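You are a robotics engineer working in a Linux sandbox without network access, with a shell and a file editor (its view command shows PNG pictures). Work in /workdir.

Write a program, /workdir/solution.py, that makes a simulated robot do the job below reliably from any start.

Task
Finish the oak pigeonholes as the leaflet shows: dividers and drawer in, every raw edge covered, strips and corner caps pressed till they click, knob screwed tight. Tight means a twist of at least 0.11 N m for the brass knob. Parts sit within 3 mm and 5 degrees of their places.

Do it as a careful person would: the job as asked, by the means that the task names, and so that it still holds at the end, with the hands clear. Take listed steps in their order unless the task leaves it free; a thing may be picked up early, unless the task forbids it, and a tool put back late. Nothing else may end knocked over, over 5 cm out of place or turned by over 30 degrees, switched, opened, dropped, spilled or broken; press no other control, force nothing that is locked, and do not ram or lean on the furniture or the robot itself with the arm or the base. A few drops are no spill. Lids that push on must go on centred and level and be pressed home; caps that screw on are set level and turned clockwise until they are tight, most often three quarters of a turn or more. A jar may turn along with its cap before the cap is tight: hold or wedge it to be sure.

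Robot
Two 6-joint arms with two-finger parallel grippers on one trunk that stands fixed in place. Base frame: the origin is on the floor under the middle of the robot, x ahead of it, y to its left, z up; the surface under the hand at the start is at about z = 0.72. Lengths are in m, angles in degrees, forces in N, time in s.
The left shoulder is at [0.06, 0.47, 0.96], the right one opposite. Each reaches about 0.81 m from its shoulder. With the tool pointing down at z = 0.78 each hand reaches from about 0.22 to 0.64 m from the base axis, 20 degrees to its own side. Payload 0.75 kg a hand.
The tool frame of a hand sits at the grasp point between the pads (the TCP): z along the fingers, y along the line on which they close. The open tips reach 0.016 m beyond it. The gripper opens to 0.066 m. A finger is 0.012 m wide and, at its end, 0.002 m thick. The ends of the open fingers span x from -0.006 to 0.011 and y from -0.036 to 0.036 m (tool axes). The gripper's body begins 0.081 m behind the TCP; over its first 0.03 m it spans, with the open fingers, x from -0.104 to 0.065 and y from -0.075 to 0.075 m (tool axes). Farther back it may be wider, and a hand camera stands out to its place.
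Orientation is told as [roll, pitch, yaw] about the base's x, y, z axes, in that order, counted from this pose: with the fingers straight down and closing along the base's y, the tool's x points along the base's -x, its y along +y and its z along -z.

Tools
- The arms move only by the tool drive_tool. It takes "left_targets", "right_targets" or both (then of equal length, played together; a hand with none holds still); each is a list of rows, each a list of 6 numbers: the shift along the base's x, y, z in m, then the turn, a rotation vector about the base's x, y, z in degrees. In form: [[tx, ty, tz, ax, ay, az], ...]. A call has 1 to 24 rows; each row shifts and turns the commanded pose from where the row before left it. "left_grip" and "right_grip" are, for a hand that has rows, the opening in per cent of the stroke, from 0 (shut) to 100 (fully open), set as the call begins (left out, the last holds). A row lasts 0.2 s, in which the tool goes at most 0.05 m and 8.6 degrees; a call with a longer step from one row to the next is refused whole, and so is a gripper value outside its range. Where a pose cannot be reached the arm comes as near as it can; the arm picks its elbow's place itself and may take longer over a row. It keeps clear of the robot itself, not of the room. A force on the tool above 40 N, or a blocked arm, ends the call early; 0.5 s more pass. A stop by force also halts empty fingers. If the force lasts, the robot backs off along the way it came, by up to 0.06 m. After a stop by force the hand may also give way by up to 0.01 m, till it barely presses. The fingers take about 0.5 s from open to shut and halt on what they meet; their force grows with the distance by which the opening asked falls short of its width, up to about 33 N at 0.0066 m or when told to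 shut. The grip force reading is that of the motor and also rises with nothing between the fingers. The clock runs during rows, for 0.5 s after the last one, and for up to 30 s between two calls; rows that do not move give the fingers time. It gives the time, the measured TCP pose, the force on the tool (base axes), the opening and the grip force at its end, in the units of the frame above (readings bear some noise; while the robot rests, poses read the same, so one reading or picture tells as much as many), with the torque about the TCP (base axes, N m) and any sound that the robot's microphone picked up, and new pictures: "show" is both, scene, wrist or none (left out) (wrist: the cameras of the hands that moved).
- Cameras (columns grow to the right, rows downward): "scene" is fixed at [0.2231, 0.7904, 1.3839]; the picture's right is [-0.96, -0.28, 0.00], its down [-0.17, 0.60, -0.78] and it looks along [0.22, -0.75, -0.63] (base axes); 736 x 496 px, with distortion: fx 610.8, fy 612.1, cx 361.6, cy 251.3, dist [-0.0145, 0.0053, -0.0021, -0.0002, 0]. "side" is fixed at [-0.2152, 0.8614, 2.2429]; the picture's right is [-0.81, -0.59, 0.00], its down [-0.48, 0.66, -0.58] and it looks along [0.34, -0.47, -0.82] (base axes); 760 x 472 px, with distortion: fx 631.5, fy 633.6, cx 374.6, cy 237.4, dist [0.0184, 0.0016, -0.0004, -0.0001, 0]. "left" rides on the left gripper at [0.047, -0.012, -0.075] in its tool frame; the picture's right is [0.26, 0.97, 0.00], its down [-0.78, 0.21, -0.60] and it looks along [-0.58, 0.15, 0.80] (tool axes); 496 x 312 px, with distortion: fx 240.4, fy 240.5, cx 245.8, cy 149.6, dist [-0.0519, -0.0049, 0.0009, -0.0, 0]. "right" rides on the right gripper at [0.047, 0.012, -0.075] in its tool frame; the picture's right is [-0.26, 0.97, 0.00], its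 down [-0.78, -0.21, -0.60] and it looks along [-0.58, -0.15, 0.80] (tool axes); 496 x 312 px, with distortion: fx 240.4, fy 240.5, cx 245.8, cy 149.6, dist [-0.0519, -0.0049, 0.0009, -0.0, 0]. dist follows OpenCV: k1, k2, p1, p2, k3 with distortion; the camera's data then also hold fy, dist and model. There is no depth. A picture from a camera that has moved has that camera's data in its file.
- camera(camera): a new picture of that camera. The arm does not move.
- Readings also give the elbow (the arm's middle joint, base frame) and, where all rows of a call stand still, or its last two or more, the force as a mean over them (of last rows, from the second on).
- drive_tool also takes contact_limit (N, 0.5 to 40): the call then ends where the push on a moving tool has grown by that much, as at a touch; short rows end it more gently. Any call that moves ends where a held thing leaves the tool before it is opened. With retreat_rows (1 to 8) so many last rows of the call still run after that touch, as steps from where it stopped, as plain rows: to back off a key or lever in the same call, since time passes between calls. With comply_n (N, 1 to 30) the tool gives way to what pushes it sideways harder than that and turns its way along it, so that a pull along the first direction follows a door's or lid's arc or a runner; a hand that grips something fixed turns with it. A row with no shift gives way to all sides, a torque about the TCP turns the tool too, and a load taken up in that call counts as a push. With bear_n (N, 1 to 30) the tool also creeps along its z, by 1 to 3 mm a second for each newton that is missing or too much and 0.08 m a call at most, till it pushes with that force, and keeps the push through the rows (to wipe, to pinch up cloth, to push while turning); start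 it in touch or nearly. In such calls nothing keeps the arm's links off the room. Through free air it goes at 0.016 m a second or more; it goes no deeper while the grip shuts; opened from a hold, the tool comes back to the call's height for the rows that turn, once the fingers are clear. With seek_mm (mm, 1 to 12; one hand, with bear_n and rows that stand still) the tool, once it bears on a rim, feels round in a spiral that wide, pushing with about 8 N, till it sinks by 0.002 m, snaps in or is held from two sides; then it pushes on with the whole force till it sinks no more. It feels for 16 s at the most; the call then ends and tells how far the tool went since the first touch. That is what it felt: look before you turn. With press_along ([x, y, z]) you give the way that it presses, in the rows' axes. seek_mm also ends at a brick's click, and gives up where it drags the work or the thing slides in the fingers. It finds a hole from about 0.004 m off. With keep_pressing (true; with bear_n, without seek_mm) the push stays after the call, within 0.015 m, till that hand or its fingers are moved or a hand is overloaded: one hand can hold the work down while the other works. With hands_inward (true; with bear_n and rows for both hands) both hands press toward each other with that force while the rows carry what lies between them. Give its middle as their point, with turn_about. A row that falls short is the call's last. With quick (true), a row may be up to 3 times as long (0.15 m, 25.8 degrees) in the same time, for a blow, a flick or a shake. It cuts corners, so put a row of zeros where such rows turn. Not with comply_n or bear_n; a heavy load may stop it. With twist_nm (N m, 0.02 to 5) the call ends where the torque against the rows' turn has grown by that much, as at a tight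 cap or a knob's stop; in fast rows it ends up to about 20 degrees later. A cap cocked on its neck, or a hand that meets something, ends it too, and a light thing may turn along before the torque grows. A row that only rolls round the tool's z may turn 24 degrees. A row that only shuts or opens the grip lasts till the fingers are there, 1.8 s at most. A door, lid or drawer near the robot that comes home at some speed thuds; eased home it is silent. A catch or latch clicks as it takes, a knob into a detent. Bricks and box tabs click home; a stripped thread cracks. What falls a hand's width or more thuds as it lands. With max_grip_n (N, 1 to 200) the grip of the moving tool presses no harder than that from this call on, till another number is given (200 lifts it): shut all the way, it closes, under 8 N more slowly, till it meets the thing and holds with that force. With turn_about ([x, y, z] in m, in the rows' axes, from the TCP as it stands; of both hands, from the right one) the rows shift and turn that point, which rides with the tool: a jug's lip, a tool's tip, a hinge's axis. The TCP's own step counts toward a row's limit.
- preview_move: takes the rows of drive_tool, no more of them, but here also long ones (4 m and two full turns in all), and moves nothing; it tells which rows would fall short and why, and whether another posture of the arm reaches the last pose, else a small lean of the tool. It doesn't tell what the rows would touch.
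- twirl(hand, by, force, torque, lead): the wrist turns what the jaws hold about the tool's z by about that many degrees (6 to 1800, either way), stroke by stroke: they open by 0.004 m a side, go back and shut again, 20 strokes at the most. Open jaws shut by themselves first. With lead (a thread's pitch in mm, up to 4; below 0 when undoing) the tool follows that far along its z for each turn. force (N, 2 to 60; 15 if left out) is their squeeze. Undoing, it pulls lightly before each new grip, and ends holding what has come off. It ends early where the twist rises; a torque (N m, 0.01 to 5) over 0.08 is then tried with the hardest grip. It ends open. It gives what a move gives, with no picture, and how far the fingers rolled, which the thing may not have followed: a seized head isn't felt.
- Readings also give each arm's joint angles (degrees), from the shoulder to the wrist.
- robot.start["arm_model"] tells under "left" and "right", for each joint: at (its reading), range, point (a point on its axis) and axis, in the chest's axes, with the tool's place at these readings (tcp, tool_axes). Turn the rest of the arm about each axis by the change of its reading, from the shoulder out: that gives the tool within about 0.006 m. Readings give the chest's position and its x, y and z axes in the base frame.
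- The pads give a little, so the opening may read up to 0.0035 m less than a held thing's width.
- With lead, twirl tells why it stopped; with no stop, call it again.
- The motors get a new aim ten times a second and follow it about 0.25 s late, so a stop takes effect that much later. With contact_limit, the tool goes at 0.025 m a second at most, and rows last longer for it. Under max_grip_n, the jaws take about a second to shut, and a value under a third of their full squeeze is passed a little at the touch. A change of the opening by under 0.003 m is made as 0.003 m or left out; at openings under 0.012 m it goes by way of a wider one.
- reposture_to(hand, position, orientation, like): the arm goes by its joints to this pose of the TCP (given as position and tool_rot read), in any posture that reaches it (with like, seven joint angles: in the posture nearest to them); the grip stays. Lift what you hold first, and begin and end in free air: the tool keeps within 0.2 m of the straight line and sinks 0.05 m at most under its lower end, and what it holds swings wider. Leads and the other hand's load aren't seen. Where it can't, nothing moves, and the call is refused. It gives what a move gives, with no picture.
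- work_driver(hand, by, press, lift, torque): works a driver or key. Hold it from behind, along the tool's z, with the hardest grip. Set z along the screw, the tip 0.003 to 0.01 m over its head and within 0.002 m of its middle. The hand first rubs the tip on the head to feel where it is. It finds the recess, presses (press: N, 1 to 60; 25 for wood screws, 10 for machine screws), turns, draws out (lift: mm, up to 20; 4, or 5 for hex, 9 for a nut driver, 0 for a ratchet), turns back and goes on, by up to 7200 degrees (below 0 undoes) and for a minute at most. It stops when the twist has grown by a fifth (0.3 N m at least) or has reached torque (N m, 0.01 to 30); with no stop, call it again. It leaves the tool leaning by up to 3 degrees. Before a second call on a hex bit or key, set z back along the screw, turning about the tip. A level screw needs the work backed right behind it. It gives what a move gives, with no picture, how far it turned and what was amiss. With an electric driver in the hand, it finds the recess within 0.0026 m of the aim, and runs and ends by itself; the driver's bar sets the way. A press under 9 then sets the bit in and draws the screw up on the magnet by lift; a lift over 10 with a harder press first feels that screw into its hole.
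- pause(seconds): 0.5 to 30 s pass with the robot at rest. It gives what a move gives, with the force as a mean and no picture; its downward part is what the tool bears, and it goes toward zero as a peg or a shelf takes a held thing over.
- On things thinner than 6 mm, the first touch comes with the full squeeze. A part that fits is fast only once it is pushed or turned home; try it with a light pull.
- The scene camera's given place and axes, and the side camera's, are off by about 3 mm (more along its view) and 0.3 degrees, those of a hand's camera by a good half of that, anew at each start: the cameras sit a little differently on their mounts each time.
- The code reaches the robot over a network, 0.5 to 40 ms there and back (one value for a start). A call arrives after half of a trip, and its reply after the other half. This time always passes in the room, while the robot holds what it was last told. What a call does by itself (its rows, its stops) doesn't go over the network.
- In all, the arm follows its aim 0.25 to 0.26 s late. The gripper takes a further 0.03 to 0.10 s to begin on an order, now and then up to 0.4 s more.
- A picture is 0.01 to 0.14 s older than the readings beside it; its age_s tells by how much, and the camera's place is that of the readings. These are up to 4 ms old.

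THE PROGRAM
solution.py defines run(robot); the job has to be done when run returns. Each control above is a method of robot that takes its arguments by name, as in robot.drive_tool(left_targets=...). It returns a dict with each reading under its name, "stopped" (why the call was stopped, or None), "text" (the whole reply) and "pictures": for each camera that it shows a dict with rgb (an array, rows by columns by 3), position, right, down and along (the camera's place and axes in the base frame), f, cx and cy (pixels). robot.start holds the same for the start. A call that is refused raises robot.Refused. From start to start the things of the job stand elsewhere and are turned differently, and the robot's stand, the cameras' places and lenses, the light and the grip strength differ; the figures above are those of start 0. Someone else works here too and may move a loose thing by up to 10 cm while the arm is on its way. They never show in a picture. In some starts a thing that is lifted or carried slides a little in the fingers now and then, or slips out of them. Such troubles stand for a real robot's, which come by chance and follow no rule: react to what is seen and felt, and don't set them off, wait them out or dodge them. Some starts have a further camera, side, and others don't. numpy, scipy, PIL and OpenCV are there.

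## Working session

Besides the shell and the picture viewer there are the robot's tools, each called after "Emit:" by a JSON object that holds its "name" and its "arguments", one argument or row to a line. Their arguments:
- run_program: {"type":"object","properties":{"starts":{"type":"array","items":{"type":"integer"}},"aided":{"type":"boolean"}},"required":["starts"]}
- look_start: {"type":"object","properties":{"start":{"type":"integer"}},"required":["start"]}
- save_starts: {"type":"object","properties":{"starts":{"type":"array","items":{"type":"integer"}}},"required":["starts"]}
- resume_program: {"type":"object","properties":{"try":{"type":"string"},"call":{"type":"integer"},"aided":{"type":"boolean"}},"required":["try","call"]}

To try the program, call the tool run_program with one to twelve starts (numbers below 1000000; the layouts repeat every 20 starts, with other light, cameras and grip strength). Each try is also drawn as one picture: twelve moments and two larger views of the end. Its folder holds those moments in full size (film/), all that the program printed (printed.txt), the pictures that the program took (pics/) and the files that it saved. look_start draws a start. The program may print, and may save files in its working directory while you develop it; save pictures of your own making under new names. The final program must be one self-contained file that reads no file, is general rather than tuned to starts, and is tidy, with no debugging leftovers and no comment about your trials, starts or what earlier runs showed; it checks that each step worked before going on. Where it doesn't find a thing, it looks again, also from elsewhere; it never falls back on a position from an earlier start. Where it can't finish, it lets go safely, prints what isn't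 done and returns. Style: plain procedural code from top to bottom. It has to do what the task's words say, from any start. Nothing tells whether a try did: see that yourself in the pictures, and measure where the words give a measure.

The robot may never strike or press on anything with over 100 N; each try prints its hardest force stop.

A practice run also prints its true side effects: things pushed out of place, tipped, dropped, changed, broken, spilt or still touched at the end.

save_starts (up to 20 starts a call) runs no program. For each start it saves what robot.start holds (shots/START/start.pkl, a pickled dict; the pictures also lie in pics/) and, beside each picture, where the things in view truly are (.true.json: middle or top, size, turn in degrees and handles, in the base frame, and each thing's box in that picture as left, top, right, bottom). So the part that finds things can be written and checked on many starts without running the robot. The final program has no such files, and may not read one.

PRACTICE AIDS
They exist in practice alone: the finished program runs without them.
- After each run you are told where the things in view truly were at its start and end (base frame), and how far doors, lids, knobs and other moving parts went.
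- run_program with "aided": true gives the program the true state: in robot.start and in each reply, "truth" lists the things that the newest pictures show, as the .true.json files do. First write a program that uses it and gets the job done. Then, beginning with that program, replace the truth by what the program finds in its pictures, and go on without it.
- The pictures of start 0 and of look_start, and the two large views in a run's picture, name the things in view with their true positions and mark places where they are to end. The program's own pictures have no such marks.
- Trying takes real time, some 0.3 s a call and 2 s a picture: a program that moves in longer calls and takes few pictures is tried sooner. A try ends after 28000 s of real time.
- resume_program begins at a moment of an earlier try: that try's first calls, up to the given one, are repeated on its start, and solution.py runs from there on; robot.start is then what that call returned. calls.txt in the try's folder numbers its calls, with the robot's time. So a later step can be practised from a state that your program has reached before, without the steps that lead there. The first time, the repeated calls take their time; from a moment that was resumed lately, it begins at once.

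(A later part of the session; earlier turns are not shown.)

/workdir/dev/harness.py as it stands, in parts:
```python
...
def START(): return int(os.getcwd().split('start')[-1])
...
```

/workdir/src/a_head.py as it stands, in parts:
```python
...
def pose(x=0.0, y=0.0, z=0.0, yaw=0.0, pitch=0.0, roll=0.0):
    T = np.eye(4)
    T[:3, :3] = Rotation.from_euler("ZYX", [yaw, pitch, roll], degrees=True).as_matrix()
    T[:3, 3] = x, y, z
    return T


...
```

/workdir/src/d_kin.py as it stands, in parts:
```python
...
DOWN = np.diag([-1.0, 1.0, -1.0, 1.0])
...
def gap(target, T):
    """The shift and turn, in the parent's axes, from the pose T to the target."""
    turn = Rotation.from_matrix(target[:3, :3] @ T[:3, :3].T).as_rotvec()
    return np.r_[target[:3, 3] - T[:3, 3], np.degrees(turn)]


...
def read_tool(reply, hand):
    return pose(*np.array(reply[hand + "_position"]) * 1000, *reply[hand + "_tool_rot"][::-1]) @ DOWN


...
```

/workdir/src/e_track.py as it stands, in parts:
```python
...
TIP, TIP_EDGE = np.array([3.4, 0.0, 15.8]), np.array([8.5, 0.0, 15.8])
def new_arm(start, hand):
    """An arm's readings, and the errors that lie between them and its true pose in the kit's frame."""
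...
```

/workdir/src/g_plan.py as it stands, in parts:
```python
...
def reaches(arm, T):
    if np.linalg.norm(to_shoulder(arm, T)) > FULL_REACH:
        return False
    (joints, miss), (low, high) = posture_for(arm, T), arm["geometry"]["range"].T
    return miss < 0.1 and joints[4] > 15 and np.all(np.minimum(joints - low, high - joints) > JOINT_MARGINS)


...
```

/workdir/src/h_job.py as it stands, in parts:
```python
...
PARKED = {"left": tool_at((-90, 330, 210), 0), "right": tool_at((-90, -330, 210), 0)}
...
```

```bash
cd /workdir; cat src/e_track.py; sed -n 300,326p src/h_job.py
```

```text
# ---------------------------------------------------------------- where the hands really are

BASE, OFFSETS, MOUNT, LOCAL = (slice(i, i + 6) for i in range(0, 24, 6))
LOCAL_SPREAD = spread(0.6, 0.6, 0.6, 0.14, 0.14, 0.14)
SLACKER = spread(1.6, 1, 2, 0.8, 4, 1.2)
FINGER_HULLS = [np.array([(-1.5, 0, 16), (8.3, 0, 16), (8.3, 2, 16), (-1.5, 2, 16), (-28, 7, -60), (-28, 30, -60),
                          (22, 6, -50), (22, 30, -50)], float),
                np.array([(x, y, z) for x, z in ((20, -44), (31, -52), (31, -66), (0, -66)) for y in (7, 30)], float)]
FINGER_LINES = np.array([[(-2.64, 0.22, 12), (-19.39, 4.78, -35)], [(9.03, 3.45, 12), (18.52, 23.6, -35)]])
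TIP, TIP_EDGE = np.array([3.4, 0.0, 15.8]), np.array([8.5, 0.0, 15.8])


def new_arm(start, hand):
    """An arm's readings, and the errors that lie between them and its true pose in the kit's frame."""
    geometry, tool = arm_geometry(start, hand), read_tool(start, hand)
    joints = inverse(geometry, tool, np.array(start[hand + "_joint angles"])[JOINTS])[0]
    cov = spread(6, 6, 6, 0.4, 0.4, 0.4, 0.5, 0.7, 0.9, 2, 2, 1.5, 1.2, 1.2, 1.8, 0.2, 0.2, 0.2, 0, 0, 0, 0, 0, 0)
    cov[LOCAL, LOCAL] = LOCAL_SPREAD
    return {"hand": hand, "geometry": geometry, "joints": joints, "width": start[hand + "_grip_width"] * 1000,
            "base": pose(), "offsets": np.zeros(6), "local": np.zeros(6), "cov": cov,
            "mount": inv(tool) @ read_picture(start["pictures"][hand])["stated"],
            "aim": forward(geometry, joints + droop(geometry, joints))[0], "slack": np.zeros(6),
            "target": None, "force": np.zeros(3), "held": None, "grasp": pose(), "grasped": pose(), "play": None}


def tool_pose(arm):
    return arm["base"] @ forward(arm["geometry"], arm["joints"] + arm["offsets"])[0] @ from_step(arm["local"])


def joints_for(arm, target, near):
    """The joint readings at which the tool truly has this pose, and by how much they miss it."""
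    wanted = inv(arm["base"]) @ target @ inv(from_step(arm["local"]))
    joints, miss = inverse(arm["geometry"], wanted, near + arm["offsets"])
    return joints - arm["offsets"], miss


def take_readings(cell, reply):
    """Follows both arms to their new readings; what was learnt for one spot fades as a hand leaves it."""
    cell["reply"] = reply
    cell["heard"] += str(reply.get("heard") or "")
    for hand, arm in cell["arms"].items():
        tool = read_tool(reply, hand)
        moved = gap(tool, forward(arm["geometry"], arm["joints"])[0])
        kept = np.exp(-np.linalg.norm(moved[:3]) / 250 - np.linalg.norm(moved[3:]) / 60 - 0.01)
        arm["joints"] = inverse(arm["geometry"], tool, np.array(reply[hand + "_joint angles"])[JOINTS])[0]
        arm["width"] = reply[hand + "_grip_width"] * 1000
        arm["local"] *= kept
        arm["cov"][LOCAL] *= kept
        arm["cov"][:, LOCAL] *= kept
        arm["cov"][LOCAL, LOCAL] += (1 - kept ** 2) * LOCAL_SPREAD
        if arm["held"]:
            place_body(cell, arm["held"], tool_pose(arm) @ arm["grasp"])


def place_body(cell, name, T):
    cell["bodies"][name] = (cell["bodies"][name][0], T)


def without(bodies, name):
    return {other: body for other, body in bodies.items() if other != name}


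def camera_errors(arm):
    """How each of the arm's errors moves its camera, as a step in the camera's frame."""
    T, J, _ = forward(arm["geometry"], arm["joints"] + arm["offsets"])
    from_tool = step_map(inv(arm["mount"]))
    in_tool = np.r_[T[:3, :3].T @ J[:3], T[:3, :3].T @ J[3:]]
    return np.c_[step_map(inv(tool_pose(arm) @ arm["mount"])), from_tool @ in_tool, np.eye(6), from_tool]


def correct_arm(arm, H, step, info):
    """Spreads a measured step over the arm's errors (a Kalman update)."""
    cov, prior = arm["cov"], H @ arm["cov"] @ H.T
    info = np.linalg.solve(np.eye(6) + info @ spread(0.15, 0.15, 0.15, 0.05, 0.05, 0.05), info)
    change = cov @ H.T @ np.linalg.solve(prior, step)
    cov -= cov @ H.T @ np.linalg.solve(np.eye(6) + info @ prior, info) @ H @ cov
    arm["cov"] = (cov + cov.T) / 2
    arm["base"] = from_step(change[BASE]) @ arm["base"]
    arm["offsets"] += change[OFFSETS]
    arm["mount"] = arm["mount"] @ from_step(change[MOUNT])
    arm["local"] += change[LOCAL]


def finger_points(arm, points, side):
    """Points of one finger in the camera's frame."""
    return apply(inv(arm["mount"]), (points + (0, arm["width"] / 2, 0)) * (1, side, 1))


def hand_view(arm, picture):
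    """A hand camera's picture with its own fingers masked."""
    view = read_picture(picture)
    fingers = np.zeros(view["robot"].shape, np.uint8)
    for side in (-1, 1):
        for hull in FINGER_HULLS:
            mixes = np.linspace(hull[:, None], hull[None], 5).reshape(-1, 3)
            pixels = project(view, finger_points(arm, mixes, side))
            cv2.fillConvexPoly(fingers, cv2.convexHull(np.round(pixels).astype(np.int32)), 1)
    view["robot"] = np.maximum(view["robot"], cv2.dilate(fingers, np.ones((3, 3), np.uint8)))
    return view


def calibrate_mount(arm, picture):
    """Finds how the camera sits on the hand from the outline of the fingers."""
    view = read_picture(picture)
    view["robot"][:] = 0
    for reach, tries in ((14, 60), (4, 0)):
        points, normals = [], []
        for side in (-1, 1):
            middle = project(view, finger_points(arm, FINGER_LINES.mean((0, 1)), side))
            for ends in FINGER_LINES:
                line = finger_points(arm, np.linspace(*ends, 30), side)
                pixels = project(view, line)
                normal = np.gradient(pixels, axis=0)[:, ::-1] * (1, -1)
                normal *= np.sign(normal[15] @ (pixels[15] - middle)) / np.hypot(*normal.T)[:, None]
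                points.append(line)
                normals.append(normal)
        points = np.concatenate(points)
        edges = {"point": points, "pixel": project(view, points), "normal": np.concatenate(normals),
                 "before": np.full(len(points), ROBOT), "after": np.full(len(points), TABLE)}
        offsets, scores, _ = edge_candidates(view, edges, reach, 3)
        step, info = solve_edges(-edge_jacobian(view, edges, pose()), offsets, scores, np.zeros(6),
                                 arm["cov"][MOUNT, MOUNT], tries)
        arm["mount"] = arm["mount"] @ from_step(step)
    correct_arm(arm, np.eye(24)[MOUNT], np.zeros(6), info / 4)


def locate_hand(cell, arm, view, wanted):
    """Corrects the arm's pose from a picture of things whose poses are known; tells whether they fitted."""
    H = camera_errors(arm)
    camera = tool_pose(arm) @ arm["mount"]
    step, info, fitted, shown = match(view, cell["bodies"], camera, wanted, camera, H @ arm["cov"] @ H.T, "camera")
    good = fitted > max(30, 0.45 * shown)
    if good:
        correct_arm(arm, H, step, info)
    NOTE("hand", arm["hand"], step, fitted, shown, "" if good else "BAD")
    return good


def fit_held(cell, arm, view, grasp, prior):
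    """The grasp near a given one at which the held part fits the picture, and how many edge points fit and show."""
    tool, name = tool_pose(arm), arm["held"]
    place_body(cell, name, tool @ grasp)
    step, _, fitted, shown = match(view, cell["bodies"], tool @ arm["mount"], [name], tool @ pose(*TIP), prior, "bodies")
    return pose(*TIP) @ from_step(step) @ pose(*-TIP) @ grasp, fitted, shown


def locate_held(cell, arm, view):
    """Corrects where the held part sits in the fingers; it may have slid down or swung round in them."""
    down = -tool_pose(arm)[2, :3] * (1, 0, 1)
    slack = np.outer(np.r_[4 * down, 0, 0, 0], np.r_[4 * down, 0, 0, 0]) + arm["play"] * SLACKER
    near = fit_held(cell, arm, view, arm["grasped"], arm["play"])
    far = fit_held(cell, arm, view, arm["grasped"], slack)
    if max(near[1], far[1]) < 0.5 * near[2] and cell["parts"][arm["held"]]["depths"][0] > 12:
        starts = (pose(*TIP + fall * down, 0, swing) @ pose(*-TIP) for fall, swing in product(range(-7, 29, 7), (-10, 0, 10)))
        far = max((fit_held(cell, arm, view, start @ arm["grasped"], slack) for start in starts), key=lambda fit: fit[1])
    slid = far[1] > max(near[1] + np.clip(0.4 * far[2], 12, 22), 0.5 * far[2])
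    NOTE("held", to_step(pose(*-TIP) @ near[0] @ inv(arm["grasped"]) @ pose(*TIP)), *near[1:], "| far", to_step(pose(*-TIP) @ far[0] @ inv(arm["grasped"]) @ pose(*TIP)), *far[1:], "SLID" if slid else "")
    if slid:
        arm["grasp"] = arm["grasped"] = far[0]
    elif near[1] > 0.35 * near[2]:
        arm["grasp"] = near[0]
    place_body(cell, arm["held"], tool_pose(arm) @ arm["grasp"])
                for arm, T in ((giver, giver_at), (taker, taker_at)))
                and way_to(cell, giver, giver_at) and way_to(cell, taker, taker_at @ pose(z=-STAND_OFF))):
            NOTE("meet", cost[index], to_step(poses[index]))
            return poses[index]
    return None


def hand_over(cell, part, giving, taking):
    """Passes the held part to the other hand; tells whether that one has it."""
    giver, taker = cell["arms"][giving["hand"]], cell["arms"][taking["hand"]]

    def before(distance):
        return cell["bodies"][part["name"]][1] @ inv(taking["grasp"]) @ pose(z=-distance)

    move(cell, giver, travel_pose(cell, giver, tool_pose(giver)))
    look(cell, giver)
    meeting = meeting_pose(cell, part, {**giving, "grasp": giver["grasp"]}, taking)
    if meeting is None:
        raise Trouble(f"the hands can't meet to turn the {part['name']} over")
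    travel(cell, giver, meeting @ inv(giver["grasp"]))
    look(cell, giver)
    travel(cell, taker, before(STAND_OFF), grip=taking["width"] + OPEN_TO_TAKE)
    for distance in (22, 0):
        view = look(cell, taker)
        if view and see_part(cell, taker, view, part["name"], IN_OTHER_HAND):
            giver["grasp"] = inv(tool_pose(giver)) @ cell["bodies"][part["name"]][1]
        move(cell, taker, before(distance), stride=8)
```

```bash
cd /workdir; cat src/c_vision.py; cat dev/harness.py; cat tmp/k3.py; cat dev/mk.py
```

```text
# ---------------------------------------------------------------- pictures

def read_picture(picture):
    """What the matching needs of a picture: lens, stated pose, colours, the robot's own pixels."""
    rgb = np.asarray(picture["rgb"], np.float32)
    soft = cv2.GaussianBlur(rgb, (0, 0), 1.3)
    red, green, blue = soft[..., 0], soft[..., 1], soft[..., 2]
    robot = ((red < 75) & (red - blue < 0.30 * red + 2.5)).astype(np.uint8)
    robot = cv2.morphologyEx(robot, cv2.MORPH_OPEN, np.ones((5, 5), np.uint8))
    stated = np.eye(4)
    stated[:3, :3] = Rotation.from_matrix(np.array([picture[k] for k in ("right", "down", "along")]).T).as_matrix()
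    stated[:3, 3] = np.array(picture["position"]) * 1000
    return {"rgb": rgb, "stated": stated, "size": np.array(rgb.shape[1::-1]),
            "robot": cv2.dilate(robot, np.ones((3, 3), np.uint8)).astype(np.float32),
            "f": np.array([picture["f"], picture.get("fy", picture["f"])]),
            "centre": np.array([picture["cx"], picture["cy"]]),
            "dist": np.array(picture.get("dist", np.zeros(5)), float)}


def distort(view, xy):
    k1, k2, p1, p2, k3 = view["dist"]
    x, y = xy[..., 0], xy[..., 1]
    r2 = np.minimum(x * x + y * y, 3.0)
    gain = 1 + r2 * (k1 + r2 * (k2 + r2 * k3))
    return np.stack([x * gain + 2 * p1 * x * y + p2 * (r2 + 2 * x * x),
                     y * gain + 2 * p2 * x * y + p1 * (r2 + 2 * y * y)], -1)


def project(view, points):
    """Pixels of points that are given in the camera's frame."""
    return distort(view, points[..., :2] / np.maximum(points[..., 2:], 1.0)) * view["f"] + view["centre"]


def rays_of(view, pixels):
    wanted = (pixels - view["centre"]) / view["f"]
    xy = wanted.copy()
    for _ in range(7):
        xy += wanted - distort(view, xy)
    return np.concatenate([xy, np.ones_like(xy[..., :1])], -1)


def sample(image, pixels):
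    flat = np.asarray(pixels, np.float32).reshape(len(pixels), -1, 2)
    out = [cv2.remap(image, part[..., 0], part[..., 1], cv2.INTER_LINEAR, borderMode=cv2.BORDER_REPLICATE)
           for part in np.array_split(flat, len(flat) // 30000 + 1)]
    return np.concatenate(out).reshape(pixels.shape[:-1] + image.shape[2:])


def in_frame(view, pixels, margin):
    return np.all((pixels > margin) & (pixels < view["size"] - 1 - margin), -1)


# ---------------------------------------------------------------- drawing the kit

def slabs(origin, inverse, lo, hi):
    a, b = (lo - origin) * inverse, (hi - origin) * inverse
    return np.minimum(a, b), np.maximum(a, b)


def cast(bodies, camera, rays):
    """Depth and paint that each ray of the camera meets first, and the index of that body."""
    depth = np.full(len(rays), 1e9)
    paint = np.full(len(rays), NOTHING)
    owner = np.full(len(rays), -1)
    for index, (shape, T) in enumerate(bodies.values()):
        local = inv(T) @ camera
        origin, way = local[:3, 3], rays @ local[:3, :3].T
        inverse = 1 / np.where(np.abs(way) < 1e-9, 1e-9, way)
        for lo, hi, paints, cuts, _ in shape["blocks"]:
            near, far = slabs(origin, inverse, lo, hi)
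            enter, leave = near.max(1), far.min(1)
            hit = np.flatnonzero((enter < leave) & (enter > 0) & (enter < depth))
            if not len(hit):
                continue
            enter, leave, met = enter[hit], leave[hit], paints[near[hit].argmax(1)]
            for cut_lo, cut_hi, cut_paints in cuts:
                near, far = slabs(origin, inverse[hit], cut_lo, cut_hi)
                inside = (near.max(1) < enter + 1e-4) & (far.min(1) > enter)
                enter = np.where(inside, far.min(1), enter)
                met = np.where(inside, cut_paints[far.argmin(1)], met)
            good = (enter < leave - 1e-4) & (enter < depth[hit])
            depth[hit[good]], paint[hit[good]], owner[hit[good]] = enter[good], met[good], index
        for top, radius, height, paints, _ in shape["drums"]:
            off, square = origin - top, np.sum(way[:, :2] ** 2, 1) + 1e-12
            middle = -way[:, :2] @ off[:2] / square
            half = np.sqrt(np.maximum(middle ** 2 - (off[:2] @ off[:2] - radius ** 2) / square, 0))
            near, far = slabs(off[2], inverse[:, 2], -height - 1e-3, 0.0)
            enter = np.maximum(middle - half, near)
            good = (enter < np.minimum(middle + half, far)) & (enter > 0) & (enter < depth + 0.3)
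            depth[good], owner[good] = enter[good], index
            paint[good] = np.where(middle - half > near, *paints)[good]
    return depth, paint, owner


def outline(view, bodies, camera, wanted, spacing):
    """Points along the visible edges of the wanted bodies, with the change of colour across each."""
    found = []
    for name in wanted:
        index, (shape, T) = list(bodies).index(name), bodies[name]
        to_camera = inv(camera) @ T
        points = apply(to_camera, shape["points"])
        pixels = project(view, points)
        along = project(view, points + shape["steps"] @ to_camera[:3, :3].T) - pixels
        length = np.hypot(*along.T) + 1e-9
        chosen = shape["lottery"] < length / spacing
        ids = np.flatnonzero(chosen & (points[:, 2] > 15) & in_frame(view, pixels, 2))
        along = along[ids] / length[ids, None]
        found.append((np.full(len(ids), index), ids, points[ids], pixels[ids], along[:, ::-1] * [1, -1],
                      apply(to_camera, shape["points"][ids] - rounding(shape, ids, inv(to_camera)[:3, 3]))))
    body, ids, sharp, pixels, normal, points = (np.concatenate(column) for column in zip(*found))
    probes = pixels + np.array([-0.35, 0.35, -1.6, 1.6])[:, None, None] * normal
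    depth, paint, owner = (a.reshape(4, -1) for a in cast(bodies, camera, rays_of(view, probes.reshape(-1, 2))))
    slack = 1.0 + 0.012 * sharp[:, 2]
    own = (owner[:2] == body) & (np.abs(depth[:2] - sharp[:, 2]) < slack)
    seen = own.any(0) & (depth[:2].min(0) > sharp[:, 2] - 2 * slack) & (paint[0] != paint[1])
    seen &= (paint[2] == paint[0]) & (paint[3] == paint[1]) & (paint[:2] != ROBOT).all(0)
    edges = {"body": body, "id": ids, "point": points, "normal": normal, "before": paint[0], "after": paint[1],
             "pixel": project(view, points)}
    return {key: value[seen] for key, value in edges.items()}


def rounding(shape, ids, eye):
    """How far the visible line of a rounded edge lies inside the sharp corner."""
    a, b = shape["faces"][ids, 0], shape["faces"][ids, 1]
    to_eye = eye - shape["points"][ids]
    ea, eb = np.sum(to_eye * a, 1, keepdims=True), np.sum(to_eye * b, 1, keepdims=True)
    way = np.where(ea * eb < 0, np.abs(eb) * a + np.abs(ea) * b, a + b)
    way /= np.linalg.norm(way, axis=1, keepdims=True) + 1e-9
    return shape["radii"][ids, None] * (a + b - way)


# ---------------------------------------------------------------- matching edges

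def expected_change(edges):
    """The change of brightness and hue across each edge; none can be told between two glossy faces."""
    paints = np.array([edges["before"], edges["after"]])
    change = np.diff(np.log(COLOURS[paints] + 12), axis=0)[0] @ COLOUR_AXES.T
    change[np.isin(paints, BRASSES).all(0) | np.isin(paints, VENEERS).all(0)] = 0
    return change


def likeness(change, expected):
    """How well the changes of colour seen along each line agree with the one expected there (0 to 1)."""
    size = np.linalg.norm(expected, axis=1)[:, None] + 1e-9
    along = np.maximum(np.einsum("nsk,nk->ns", change, expected) / size, 0)
    agreement = along / (np.linalg.norm(change, axis=2) + 1e-6)
    return np.tanh(along / (0.45 * size + 0.1)) * agreement ** 2 * (size > MIN_HUE_CONTRAST)


def edge_profiles(view, edges, reach):
    """How well each step across each edge fits the colours that should meet there (0 to 1)."""
    steps = np.arange(-reach - 1.5, reach + 1.6, 0.5)
    normal = edges["normal"][:, None]
    line = edges["pixel"][:, None] + steps[:, None] * normal
    tangent = normal[..., ::-1] * [1, -1]
    colour = sum(sample(view["rgb"], line + k * tangent) for k in (-1.5, -0.5, 0.5, 1.5)) / 4
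    colour = ndimage.gaussian_filter1d(colour, 1.0, axis=1)
    before, after = colour[:, :-6], colour[:, 6:]
    change, expected = (np.log(after + 12) - np.log(before + 12)) @ COLOUR_AXES.T, expected_change(edges)
    # Shadows and gloss can reverse the change of brightness, but leave that of hue.
    fit = np.maximum(likeness(change, expected), 0.9 * likeness(change * (0.15, 1, 1), expected * (0, 1, 1)))
    slope = np.linalg.norm(colour[:, 4:-2] - colour[:, 2:-4], axis=2)
    blind = (sample(view["robot"], line) > 0) | ~in_frame(view, line, 1)
    blind = ndimage.maximum_filter1d(blind, 7, axis=1)[:, 3:-3]
    return steps[3:-3], np.where(blind, 0, fit), slope, blind


def edge_candidates(view, edges, reach, count):
    """The best few places across each edge: offsets in pixels, their fit, and whether the edge is hidden."""
    steps, fit, slope, blind = edge_profiles(view, edges, reach)
    left, mid, right = slope[:, :-2], slope[:, 1:-1], slope[:, 2:]
    score = np.where((mid > left) & (mid >= right), fit[:, 1:-1], 0)
    offset = steps[1:-1] + 0.25 * np.clip((left - right) / np.minimum(left + right - 2 * mid, -1e-6), -1, 1)
    best = np.argsort(-score, 1)[:, :count]
    return np.take_along_axis(offset, best, 1), np.take_along_axis(score, best, 1), blind[:, len(steps) // 2]


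def edge_jacobian(view, edges, frame):
    """Pixels that each edge moves across itself per step of a frame (given in the camera's) that carries it."""
    points = edges["point"]
    pull = np.stack([np.sum((project(view, points + 0.01 * axis) - edges["pixel"]) * edges["normal"], 1) / 0.01
                     for axis in np.eye(3)], 1) @ frame[:3, :3]
    return np.c_[pull, np.radians(np.cross(apply(inv(frame), points), pull))]


def solve_edges(jacobian, offsets, scores, mean, prior, search):
    """The step that lays most edges on candidates, and the information gained."""
    values, vectors = np.linalg.eigh(prior)
    root = vectors * np.sqrt(np.maximum(values, 0))
    J, offsets = jacobian @ root, offsets - (jacobian @ mean)[:, None]
    sway = np.sqrt(np.mean(np.sum(J * J, 1)))
    starts = np.linalg.lstsq(root, -mean, rcond=1e-6)[0][None]
    widths = [1.2, 0.8, 0.6, 0.6]
    if search:
        starts = np.r_[starts, np.random.default_rng(0).normal(size=(search, len(mean)))]
        widths = list(np.geomspace(max(0.3 * sway, 1.5), 0.8, 9)) + [0.6]
    for width in widths:
        miss = offsets - (starts @ J.T)[..., None]
        near = scores * np.exp(-0.5 * (miss / width) ** 2)
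        merit = EDGE_WORTH * near.max(2).sum(1) - 0.5 * np.sum(starts ** 2, 1)
        keep = np.argsort(-merit)[:max(12, len(starts) // 4)]
        share = near[keep] / (near[keep].sum(2, keepdims=True) + 0.25) * scores * EDGE_WORTH / width ** 2
        weight = share.sum(2)
        H = (J.T * weight[:, None]) @ J + np.eye(len(mean))
        starts = np.linalg.solve(H, ((share * offsets).sum(2) @ J)[..., None])[..., 0]
    return mean + root @ starts[0], (jacobian.T * weight[0]) @ jacobian


def match(view, bodies, camera, wanted, frame, prior, carried):
    """Corrects a frame (given in the kit's) so that the wanted bodies' edges fit the picture.

    The frame carries the camera or the wanted bodies.  Gives the step in that
    frame, the information on it, and how many edge points fit and are in view.
    """
    total = np.eye(4)
    rounds = [(True, 8.0), (True, 6.0), (False, 4.0), (False, 4.0)]
    for number, (search, spacing) in enumerate(rounds):
        motion = frame @ total @ inv(frame)
        eye = motion @ camera if carried == "camera" else camera
        placed = {name: (shape, motion @ T if carried == "bodies" and name in wanted else T)
                  for name, (shape, T) in bodies.items()}
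        edges = outline(view, placed, eye, wanted, spacing)
        distinct = np.linalg.norm(expected_change(edges), axis=1) > MIN_CONTRAST
        edges = {key: value[distinct] for key, value in edges.items()}
        if len(edges["id"]) < 6:
            return np.zeros(6), np.zeros((6, 6)), 0, 0
        jacobian = edge_jacobian(view, edges, inv(eye) @ frame @ total) * (-1 if carried == "camera" else 1)
        sway = np.sqrt(np.mean(np.sum(jacobian @ prior * jacobian, 1)))
        reach = np.ceil(np.clip(3 * sway, 4, [60, 10, 4, 4][number]))
        offsets, scores, hidden = edge_candidates(view, edges, reach, int(2 + reach // 12))
        tries = int(np.clip(8 * sway ** 1.5, 20, 600) if number == 0 else 20) if search else 0
        step, info = solve_edges(jacobian, offsets, scores, -to_step(total), prior, tries)
        total = total @ from_step(step)
    fits = ((np.abs(offsets - (jacobian @ step)[:, None]) < 1.0) & (scores > 0.3)).any(1)
    return to_step(total), info, int(fits.sum()), int(np.sum(~hidden | fits))

# dev-only: logging proxy, checkpoints
import pickle,time,copy,os,traceback
np.set_printoptions(precision=2,suppress=True,linewidth=250)
DEV={'n':0,'t0':time.time(),'log':False}
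def NOTE(*a):
    if DEV['log']:
        with open('log.txt','a') as o: print(DEV['n'],*[round(float(x),2) if isinstance(x,float) else x for x in a],file=o)
class Proxy:
    def __init__(s,robot): s._r=robot; s.start=robot.start; s.Refused=robot.Refused; DEV['log']=True
    def __getattr__(s,name):
        f=getattr(s._r,name)
        def call(**k):
            r=f(**k); DEV['n']+=1
            ex=[l for l in r['text'].split('\n') if not l.startswith(('left_','right_','chest','clock','left joints','right joints','stops so far'))]
            if ex and name!='camera': NOTE('***',name,ex)
            DEV['last']=r
            with open('replies.pkl','ab') as o: pickle.dump((DEV['n'],name,k,r),o)
            return r
        return call
def slim(cell):
    return copy.deepcopy({k:v for k,v in cell.items() if k not in('robot','reply','bodies','parts')})|{'poses':{n:b[1].copy() for n,b in cell['bodies'].items()}}
def SNAP(cell,tag=''):
    if DEV['log']:
        with open('states.pkl','ab') as o: pickle.dump((DEV['n'],tag,slim(cell)),o)
def CHECK(cell,tag):
    SNAP(cell,'CHECK '+tag); NOTE('== CHECK',tag,'clock',cell['reply']['clock'],'real',round(time.time()-DEV['t0']),'cpu',round(time.process_time()))
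def stream(path):
    with open(path,'rb') as f:
        while True:
            try: yield pickle.load(f)
            except (EOFError,pickle.UnpicklingError): return
def fatten(s):
    parts=kit_parts(); B=kit_bodies(parts); cell=copy.deepcopy(s); poses=cell.pop('poses')
    cell['parts']=parts; cell['bodies']={n:(B[n][0],poses[n]) for n in poses}
    return cell
def RESUME(robot,run,call):
    import glob
    d=sorted(glob.glob(f'/workdir/runs/{run}*'))[0]
    s=[s for n,t,s in stream(d+'/states.pkl') if n==call][-1]
    cell=fatten(s); cell['robot']=Proxy(robot); cell['reply']=robot.start; DEV['n']=call
    return cell
def FRESH(robot):
    parts = kit_parts()
    cell = {"robot": Proxy(robot), "reply": robot.start, "heard": "", "parts": parts, "bodies": kit_bodies(parts),
            "fitted": [], "loose": {"drawer"}, "arms": {hand: new_arm(robot.start, hand) for hand in PARKED}}
    for hand, arm in cell["arms"].items():
        calibrate_mount(arm, robot.start["pictures"][hand])
    find_start(cell); CHECK(cell,'start')
    return cell
def START(): return int(os.getcwd().split('start')[-1])
def JOB(cell,only=None,knob=True):
    try:
        for name,part in cell['parts'].items():
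            if name not in cell['fitted'] and (only is None or name in only):
                fit_part(cell,part); CHECK(cell,name)
        if knob: tighten_knob(cell); CHECK(cell,'tight')
    except Exception:
        NOTE('FAILED',traceback.format_exc()); print(traceback.format_exc()[-300:]); CHECK(cell,'failed')
def DROP(cell,name,h,dx=0,dy=0,yaw=0,roll=0,pitch=0,fit=True):
    part=cell['parts'][name]
    try:
        plan=plan_carry(cell,part); arm=call_up(cell,plan['hand'])
        try:
            if take(cell,arm,part,plan):
                T=raised(tool_pose(arm),h-20); move(cell,arm,T,shifted(T,(dx,dy,0,roll,pitch,yaw)))
                arm['held']=None; set_grip(cell,arm,66)
        except Slipped as e: NOTE('NATURAL SLIP'); arm['held']=None
        CHECK(cell,'dropped '+name)
        search(cell,name)
        if fit=='carry':
            for _ in range(6):
                if carry(cell,part): break
            else: raise Trouble('six tries')
            cell['fitted'].append(name); cell['loose'].discard(name); look(cell,max(cell['arms'].values(),key=lambda a:np.linalg.norm(gap(PARKED[a['hand']],tool_pose(a))[:3])),True)
            CHECK(cell,'OK '+name); print('ok',name)
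        elif fit: fit_part(cell,part); CHECK(cell,'OK '+name); print('ok',name)
    except Exception:
        NOTE('FAILED',traceback.format_exc()); print(name,traceback.format_exc()[-70:]); CHECK(cell,'failed '+name)
        for hand,arm in cell['arms'].items():
            try: arm['held']=None; set_grip(cell,arm,50); move(cell,arm,tool_pose(arm)@pose(z=-40)); travel(cell,arm,PARKED[hand])
            except Exception: NOTE('FAILED TO PARK',traceback.format_exc()); return False
    return True
def NO_DIVIDERS(cell):
    for n in list(cell['parts']):
        if n.endswith(('upright strip','divider strip')): del cell['parts'][n]
def REFIT(cell,name,look_first=True):
    try:
        if look_first: search(cell,name)
        fit_part(cell,cell['parts'][name]); CHECK(cell,'OK '+name); print('ok',name); return True
    except Exception:
        NOTE('FAILED',traceback.format_exc()); print(name,traceback.format_exc()[-200:]); CHECK(cell,'failed '+name)
def SWAP(cell,a,b):
    a,b=cell['parts'][a],cell['parts'][b]; a['home'],b['home']=b['home'],a['home']
def run(robot):
    cell=FRESH(robot); r=np.random.default_rng(START()); P=cell['parts']; k=START()%12
    cap=['far right cap','near right cap','far left cap'][k%3]
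    big=['far strip','left wall strip','left upright strip','right upright strip','right wall strip','near strip'][k%6]
    third=['knob','right divider strip','knob','left divider strip','knob','middle divider strip'][(k+k//6)%6]
    if P[big]['size'][0]==187: P[big]['home']=P['left wall strip']['home']
    P[third]['home']=pose(-102,-142.45,RIM+21.5) if third=='knob' else pose(102 if big=='near strip' else -102,0,98,90)
    if third=='knob' and cap=='near right cap': cap='near left cap'
    for n in list(P):
        if n not in(big,third) and (n.endswith(('upright strip','divider strip')) or P[n]['size'][0]==187 or third=='knob' and n=='near right cap'): del P[n]
    for name in r.permutation([cap,big,third]):
        name=str(name); h=r.uniform(80,130)
        if 'strip' not in name: ok=DROP(cell,name,h,r.uniform(0,10),r.uniform(-20,5),r.uniform(-20,20),r.uniform(-15,15),r.uniform(-10,10),'carry')
        else: ok=DROP(cell,name,h,0,r.uniform(-8,18),r.uniform(-4,4),r.uniform(-15,15),r.uniform(-6,6),'carry')
        if not ok: break
import sys,glob
src=''.join(open(f).read() for f in sorted(glob.glob('/workdir/src/*.py')))
src=src.replace('COUNT(length)','int(length / 1.5) + 1')
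open('/workdir/solution.py','w').write(src+'\n\n'+open('/workdir/dev/harness.py').read()+'\n\n'+open(sys.argv[1]).read())
```

```bash
cd /workdir; grep -h "robot's body" runs/*/log.txt | cut -c1-300 | head -20; grep -h "\*\*\*" runs/03[4-8]*/log.txt | sed 's/^[0-9]* //' | sed 's/[0-9.-]\+/N/g' | sort | uniq -c | sort -rn | head -20 | cut -c1-260; cat dev/lg.sh; cat tmp/g3.py tmp/g4.py tmp/g5.py
```

```text
44 *** drive_tool ["left hand out of reach, approached as far as the arm can: row 2 (row 2: the arm would meet the robot's body; short by 0.011 m and 0.0 degrees)"]
46 *** drive_tool ["left hand out of reach, approached as far as the arm can: row 1 (row 1: the arm would meet the robot's body; short by 0.011 m and 1.0 degrees)"]
48 *** drive_tool ["left hand out of reach, approached as far as the arm can: row 1 (row 1: the arm would meet the robot's body; short by 0.031 m and 1.0 degrees)"]
49 *** drive_tool ["left hand out of reach, approached as far as the arm can: row 1 (row 1: the arm would meet the robot's body; short by 0.032 m and 1.0 degrees)"]
50 *** drive_tool ["left hand out of reach, approached as far as the arm can: row 1 (row 1: the arm would meet the robot's body; short by 0.032 m and 1.0 degrees)"]
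51 *** drive_tool ["left hand out of reach, approached as far as the arm can: row 1 (row 1: the arm would meet the robot's body; short by 0.03 m and 1.0 degrees)"]
54 *** drive_tool ["left hand out of reach, approached as far as the arm can: row 1 (row 1: the arm would meet the robot's body; short by 0.011 m and 1.0 degrees)"]
79 *** drive_tool ["left hand out of reach, approached as far as the arm can: row 1 (row 1: the arm would meet the robot's body; short by 0.008 m and 0.0 degrees)"]
81 *** drive_tool ["left hand out of reach, approached as far as the arm can: row 1 (row 1: the arm would meet the robot's body; short by 0.011 m and 1.0 degrees)"]
83 *** drive_tool ["left hand out of reach, approached as far as the arm can: row 1 (row 1: the arm would meet the robot's body; short by 0.036 m and 1.0 degrees)"]
84 *** drive_tool ["left hand out of reach, approached as far as the arm can: row 1 (row 1: the arm would meet the robot's body; short by 0.035 m and 1.0 degrees)"]
85 *** drive_tool ["left hand out of reach, approached as far as the arm can: row 1 (row 1: the arm would meet the robot's body; short by 0.035 m and 1.0 degrees)"]
86 *** drive_tool ["left hand out of reach, approached as far as the arm can: row 1 (row 1: the arm would meet the robot's body; short by 0.035 m and 1.0 degrees)"]
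89 *** drive_tool ["left hand out of reach, approached as far as the arm can: row 1 (row 1: the arm would meet the robot's body; short by 0.013 m and 1.0 degrees)"]
111 *** drive_tool ["left hand out of reach, approached as far as the arm can: row 17 (row 17: the arm would meet the robot's body; short by 0.002 m and 3.0 degrees)"]
112 *** drive_tool ["left hand out of reach, approached as far as the arm can: row 2 (row 2: the arm would meet the robot's body; short by 0.001 m and 6.0 degrees)"]
113 *** drive_tool ["left hand out of reach, approached as far as the arm can: row 2 (row 2: the arm would meet the robot's body; short by 0.001 m and 6.0 degrees)"]
    104 *** drive_tool ['heard: snap']
     90 *** drive_tool ['stops so far: N, the hardest at N N']
     29 *** drive_tool ['heard: thud']
     17 *** drive_tool ["left hand out of reach, approached as far as the arm can: row N (row N: the arm would meet the robot's body; short by N m and N degrees)"]
      4 *** drive_tool ['stopped in row N (right hand): the torque grew by the amount asked; the commanded pose is now the measured one']
      3 *** drive_tool ['stops so far: N, the hardest at N N', 'stopped in row N (left hand): the force on the tool passed its limit at N N (the readings are from after the stop) (hand on the other arm); the commanded pose is now the measured one']
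      2 *** drive_tool ['stopped in row N (right hand): the held thing left the tool; the commanded pose is now the measured one']
      1 *** drive_tool ['stopped in row N (left hand): the held thing left the tool; the commanded pose is now the measured one']
      1 *** drive_tool ['heard: thud, thud']
      1 *** drive_tool ['heard: thud', 'stops so far: N, the hardest at N N']
      1 *** drive_tool ['heard: thud', 'stopped in row N (right hand): the held thing left the tool; the commanded pose is now the measured one']
#!/bin/bash
# lg.sh RUN from to [grep -E pattern]
awk -v a=$2 -v b=$3 '$1+0>=a && $1+0<=b' /workdir/runs/$1*/log.txt | grep -E "${4:-.}" | tr -s ' ' | sed 's/\[ /[/g; s/ \]/]/g' | cut -c1-${W:-170}
import sys; sys.path.insert(0,'/workdir/dev'); sys.path.insert(0,'/workdir/tmp')
from lib0 import *
import lib0,re
from g2 import draw
def cases(runs):
    out=[]
    for run in runs:
        L=open(rundir(run)+'/log.txt').read().split('\n'); Rp=None
        for i,l in enumerate(L):
            m=re.match(r'(\d+) fallen (.*?) \[',l)
            if m:
                n=int(m[1]); r=int([x for x in L[:i] if ' rough ' in x][-1].split()[0]); out.append((run,m[2],r,n))
    return out
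def views_of(run,name,r,n,cache={}):
    f=f'/workdir/tmp/cache_{run}_{n}.pkl'
    if not os.path.exists(f):
        if run not in cache: cache.clear(); cache[run]=(replies(run),[(k,t,s) for k,t,s in stream(rundir(run)+'/states.pkl')])
        Rp,S=cache[run]; out=[]
        for k,t,s in S:
            if t=='' and r-5<=k<=n and s['poses'][name][2,3]<-400:
                h,p=list(Rp[k][2]['pictures'].items())[0]; out.append((s,h,p))
        pickle.dump(out,open(f,'wb'))
    V=[]
    for s,h,p in pickle.load(open(f,'rb')):
        c=fatten(s); a=c['arms'][h]; V.append(add_clues(hand_view(a,p),tool_pose(a)@a['mount'],c['bodies'],c['parts'][name]))
    return V,c
def found(run,name,n):
    return [s for k,t,s in stream(rundir(run)+'/states.pkl') if k==n and t.startswith('CHECK found')][0]['poses'][name]
if __name__=='__main__':
    C=[c for c in cases(['035_start50','035_start51','035_start52','035_start53']) if 'cap' in c[1]]; ims=[]
    for run,name,r,n in C:
        V,c=views_of(run,name,r,n); T=found(run,name,n); print(run,name,n,len(V))
        row=[draw(v,None,c['parts'][name],T,3,(26,22)) for v in V[-5:]]
        v=V[-1]; vv={**v,'rgb':cv2.applyColorMap(np.clip((v['odds']+1)*127.5,0,255).astype(np.uint8),cv2.COLORMAP_TURBO)[...,::-1]/1.4}; row.append(draw(vv,None,c['parts'][name],T,3,(26,22)))
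        ims+=row
    grid(ims,6)
import sys; sys.path.insert(0,'/workdir/dev'); sys.path.insert(0,'/workdir/tmp')
from lib0 import *
import lib0
from g2 import draw
from g3 import cases,views_of,found
from multiprocessing import Pool
def one(case):
    run,name,r,n=case; N=[]; lib0.NOTE=lambda *a: N.append(' '.join(a[1:]))
    V,c=views_of(*case); part=c['parts'][name]; T0=found(run,name,n); t=time.time()
    R=rough_pose(V,part,T0[:2,3],30+part['size'][0]/2)[0]
    T=fallen_pose(V,c['bodies'],part,R)
    pickle.dump((c,T),open(f'tmp/fit_{run}_{n}.pkl','wb'))
    txt=f"{run[-2:]} {n} {name} {T[:3,3]} {Rotation.from_matrix(T[:3,:3]).as_euler('ZYX',degrees=True).round(0)} ev {evidence(V[3:],part,T) or -9:.2f} t {time.time()-t:.0f} | {N[1]}"
    return txt,[draw(v,None,part,T,2,(40,26) if 'strip' in name else (26,26)) for v in V[-5:]]
if __name__=='__main__':
    C=[c for c in cases(sys.argv[2:]) if sys.argv[1] in c[1]]; ims=[]
    for c in C: views_of(*c) if not os.path.exists(f'/workdir/tmp/cache_{c[0]}_{c[3]}.pkl') else 0
    with Pool(2) as P:
        for txt,row in P.imap(one,C): print(txt); ims+=row
    grid(ims,5)
import sys; sys.path.insert(0,'/workdir/dev'); sys.path.insert(0,'/workdir/tmp')
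from lib0 import *
from g2 import draw
from g3 import cases,views_of,found
ims=[]
for a in sys.argv[2:]:
    run,n=a.split(':'); n=int(n)
    case=[c for c in cases([run]) if c[3]==n][0]
    V,c=views_of(*case); T=found(run,case[1],n); part=c['parts'][case[1]]
    row=[draw(v,None,part,T,int(sys.argv[1]),(60,36) if 'strip' in case[1] else (26,26)) for v in V[-5:]]
    ims+=row+[row[0]*0]*(5-len(row))
grid(ims,5)
```

```bash
cd /workdir; cat > tmp/pv.py <<'E'
def run(robot):
    r=np.random.default_rng(START()); out=[]
    arms={h:new_arm(robot.start,h) for h in PARKED}
    for k in range(22):
        h=['left','right'][k%2]; arm=arms[h]; s=1 if h=='left' else -1
        while True:
            p=np.array([440,s*r.uniform(-60,420),738+r.uniform(0,130)])
            T=pose(*p,r.uniform(-70,70),-r.uniform(0,55))@pose(yaw=r.choice([0,0,90,-90,180])+r.uniform(-30,30))@DOWN@pose(*-TIP)
            if reaches(arm,T) and reaches(arm,pose(-120)@T): break
        g=gap(T,read_tool(robot.start,h))*(1e-3,1e-3,1e-3,1,1,1)
        rows=[g.tolist()]+[[-0.012,0,0,0,0,0]]*23
        try: rep=robot.preview_move(**{h+'_targets':rows}); t=rep['text']
        except Exception as e: t=repr(e)
        out.append((h,T,t))
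        if k==0: print(t[:500])
    pickle.dump(out,open('pv.pkl','wb'))
E
python3 dev/mk.py tmp/pv.py
```

```text
(no output)
```

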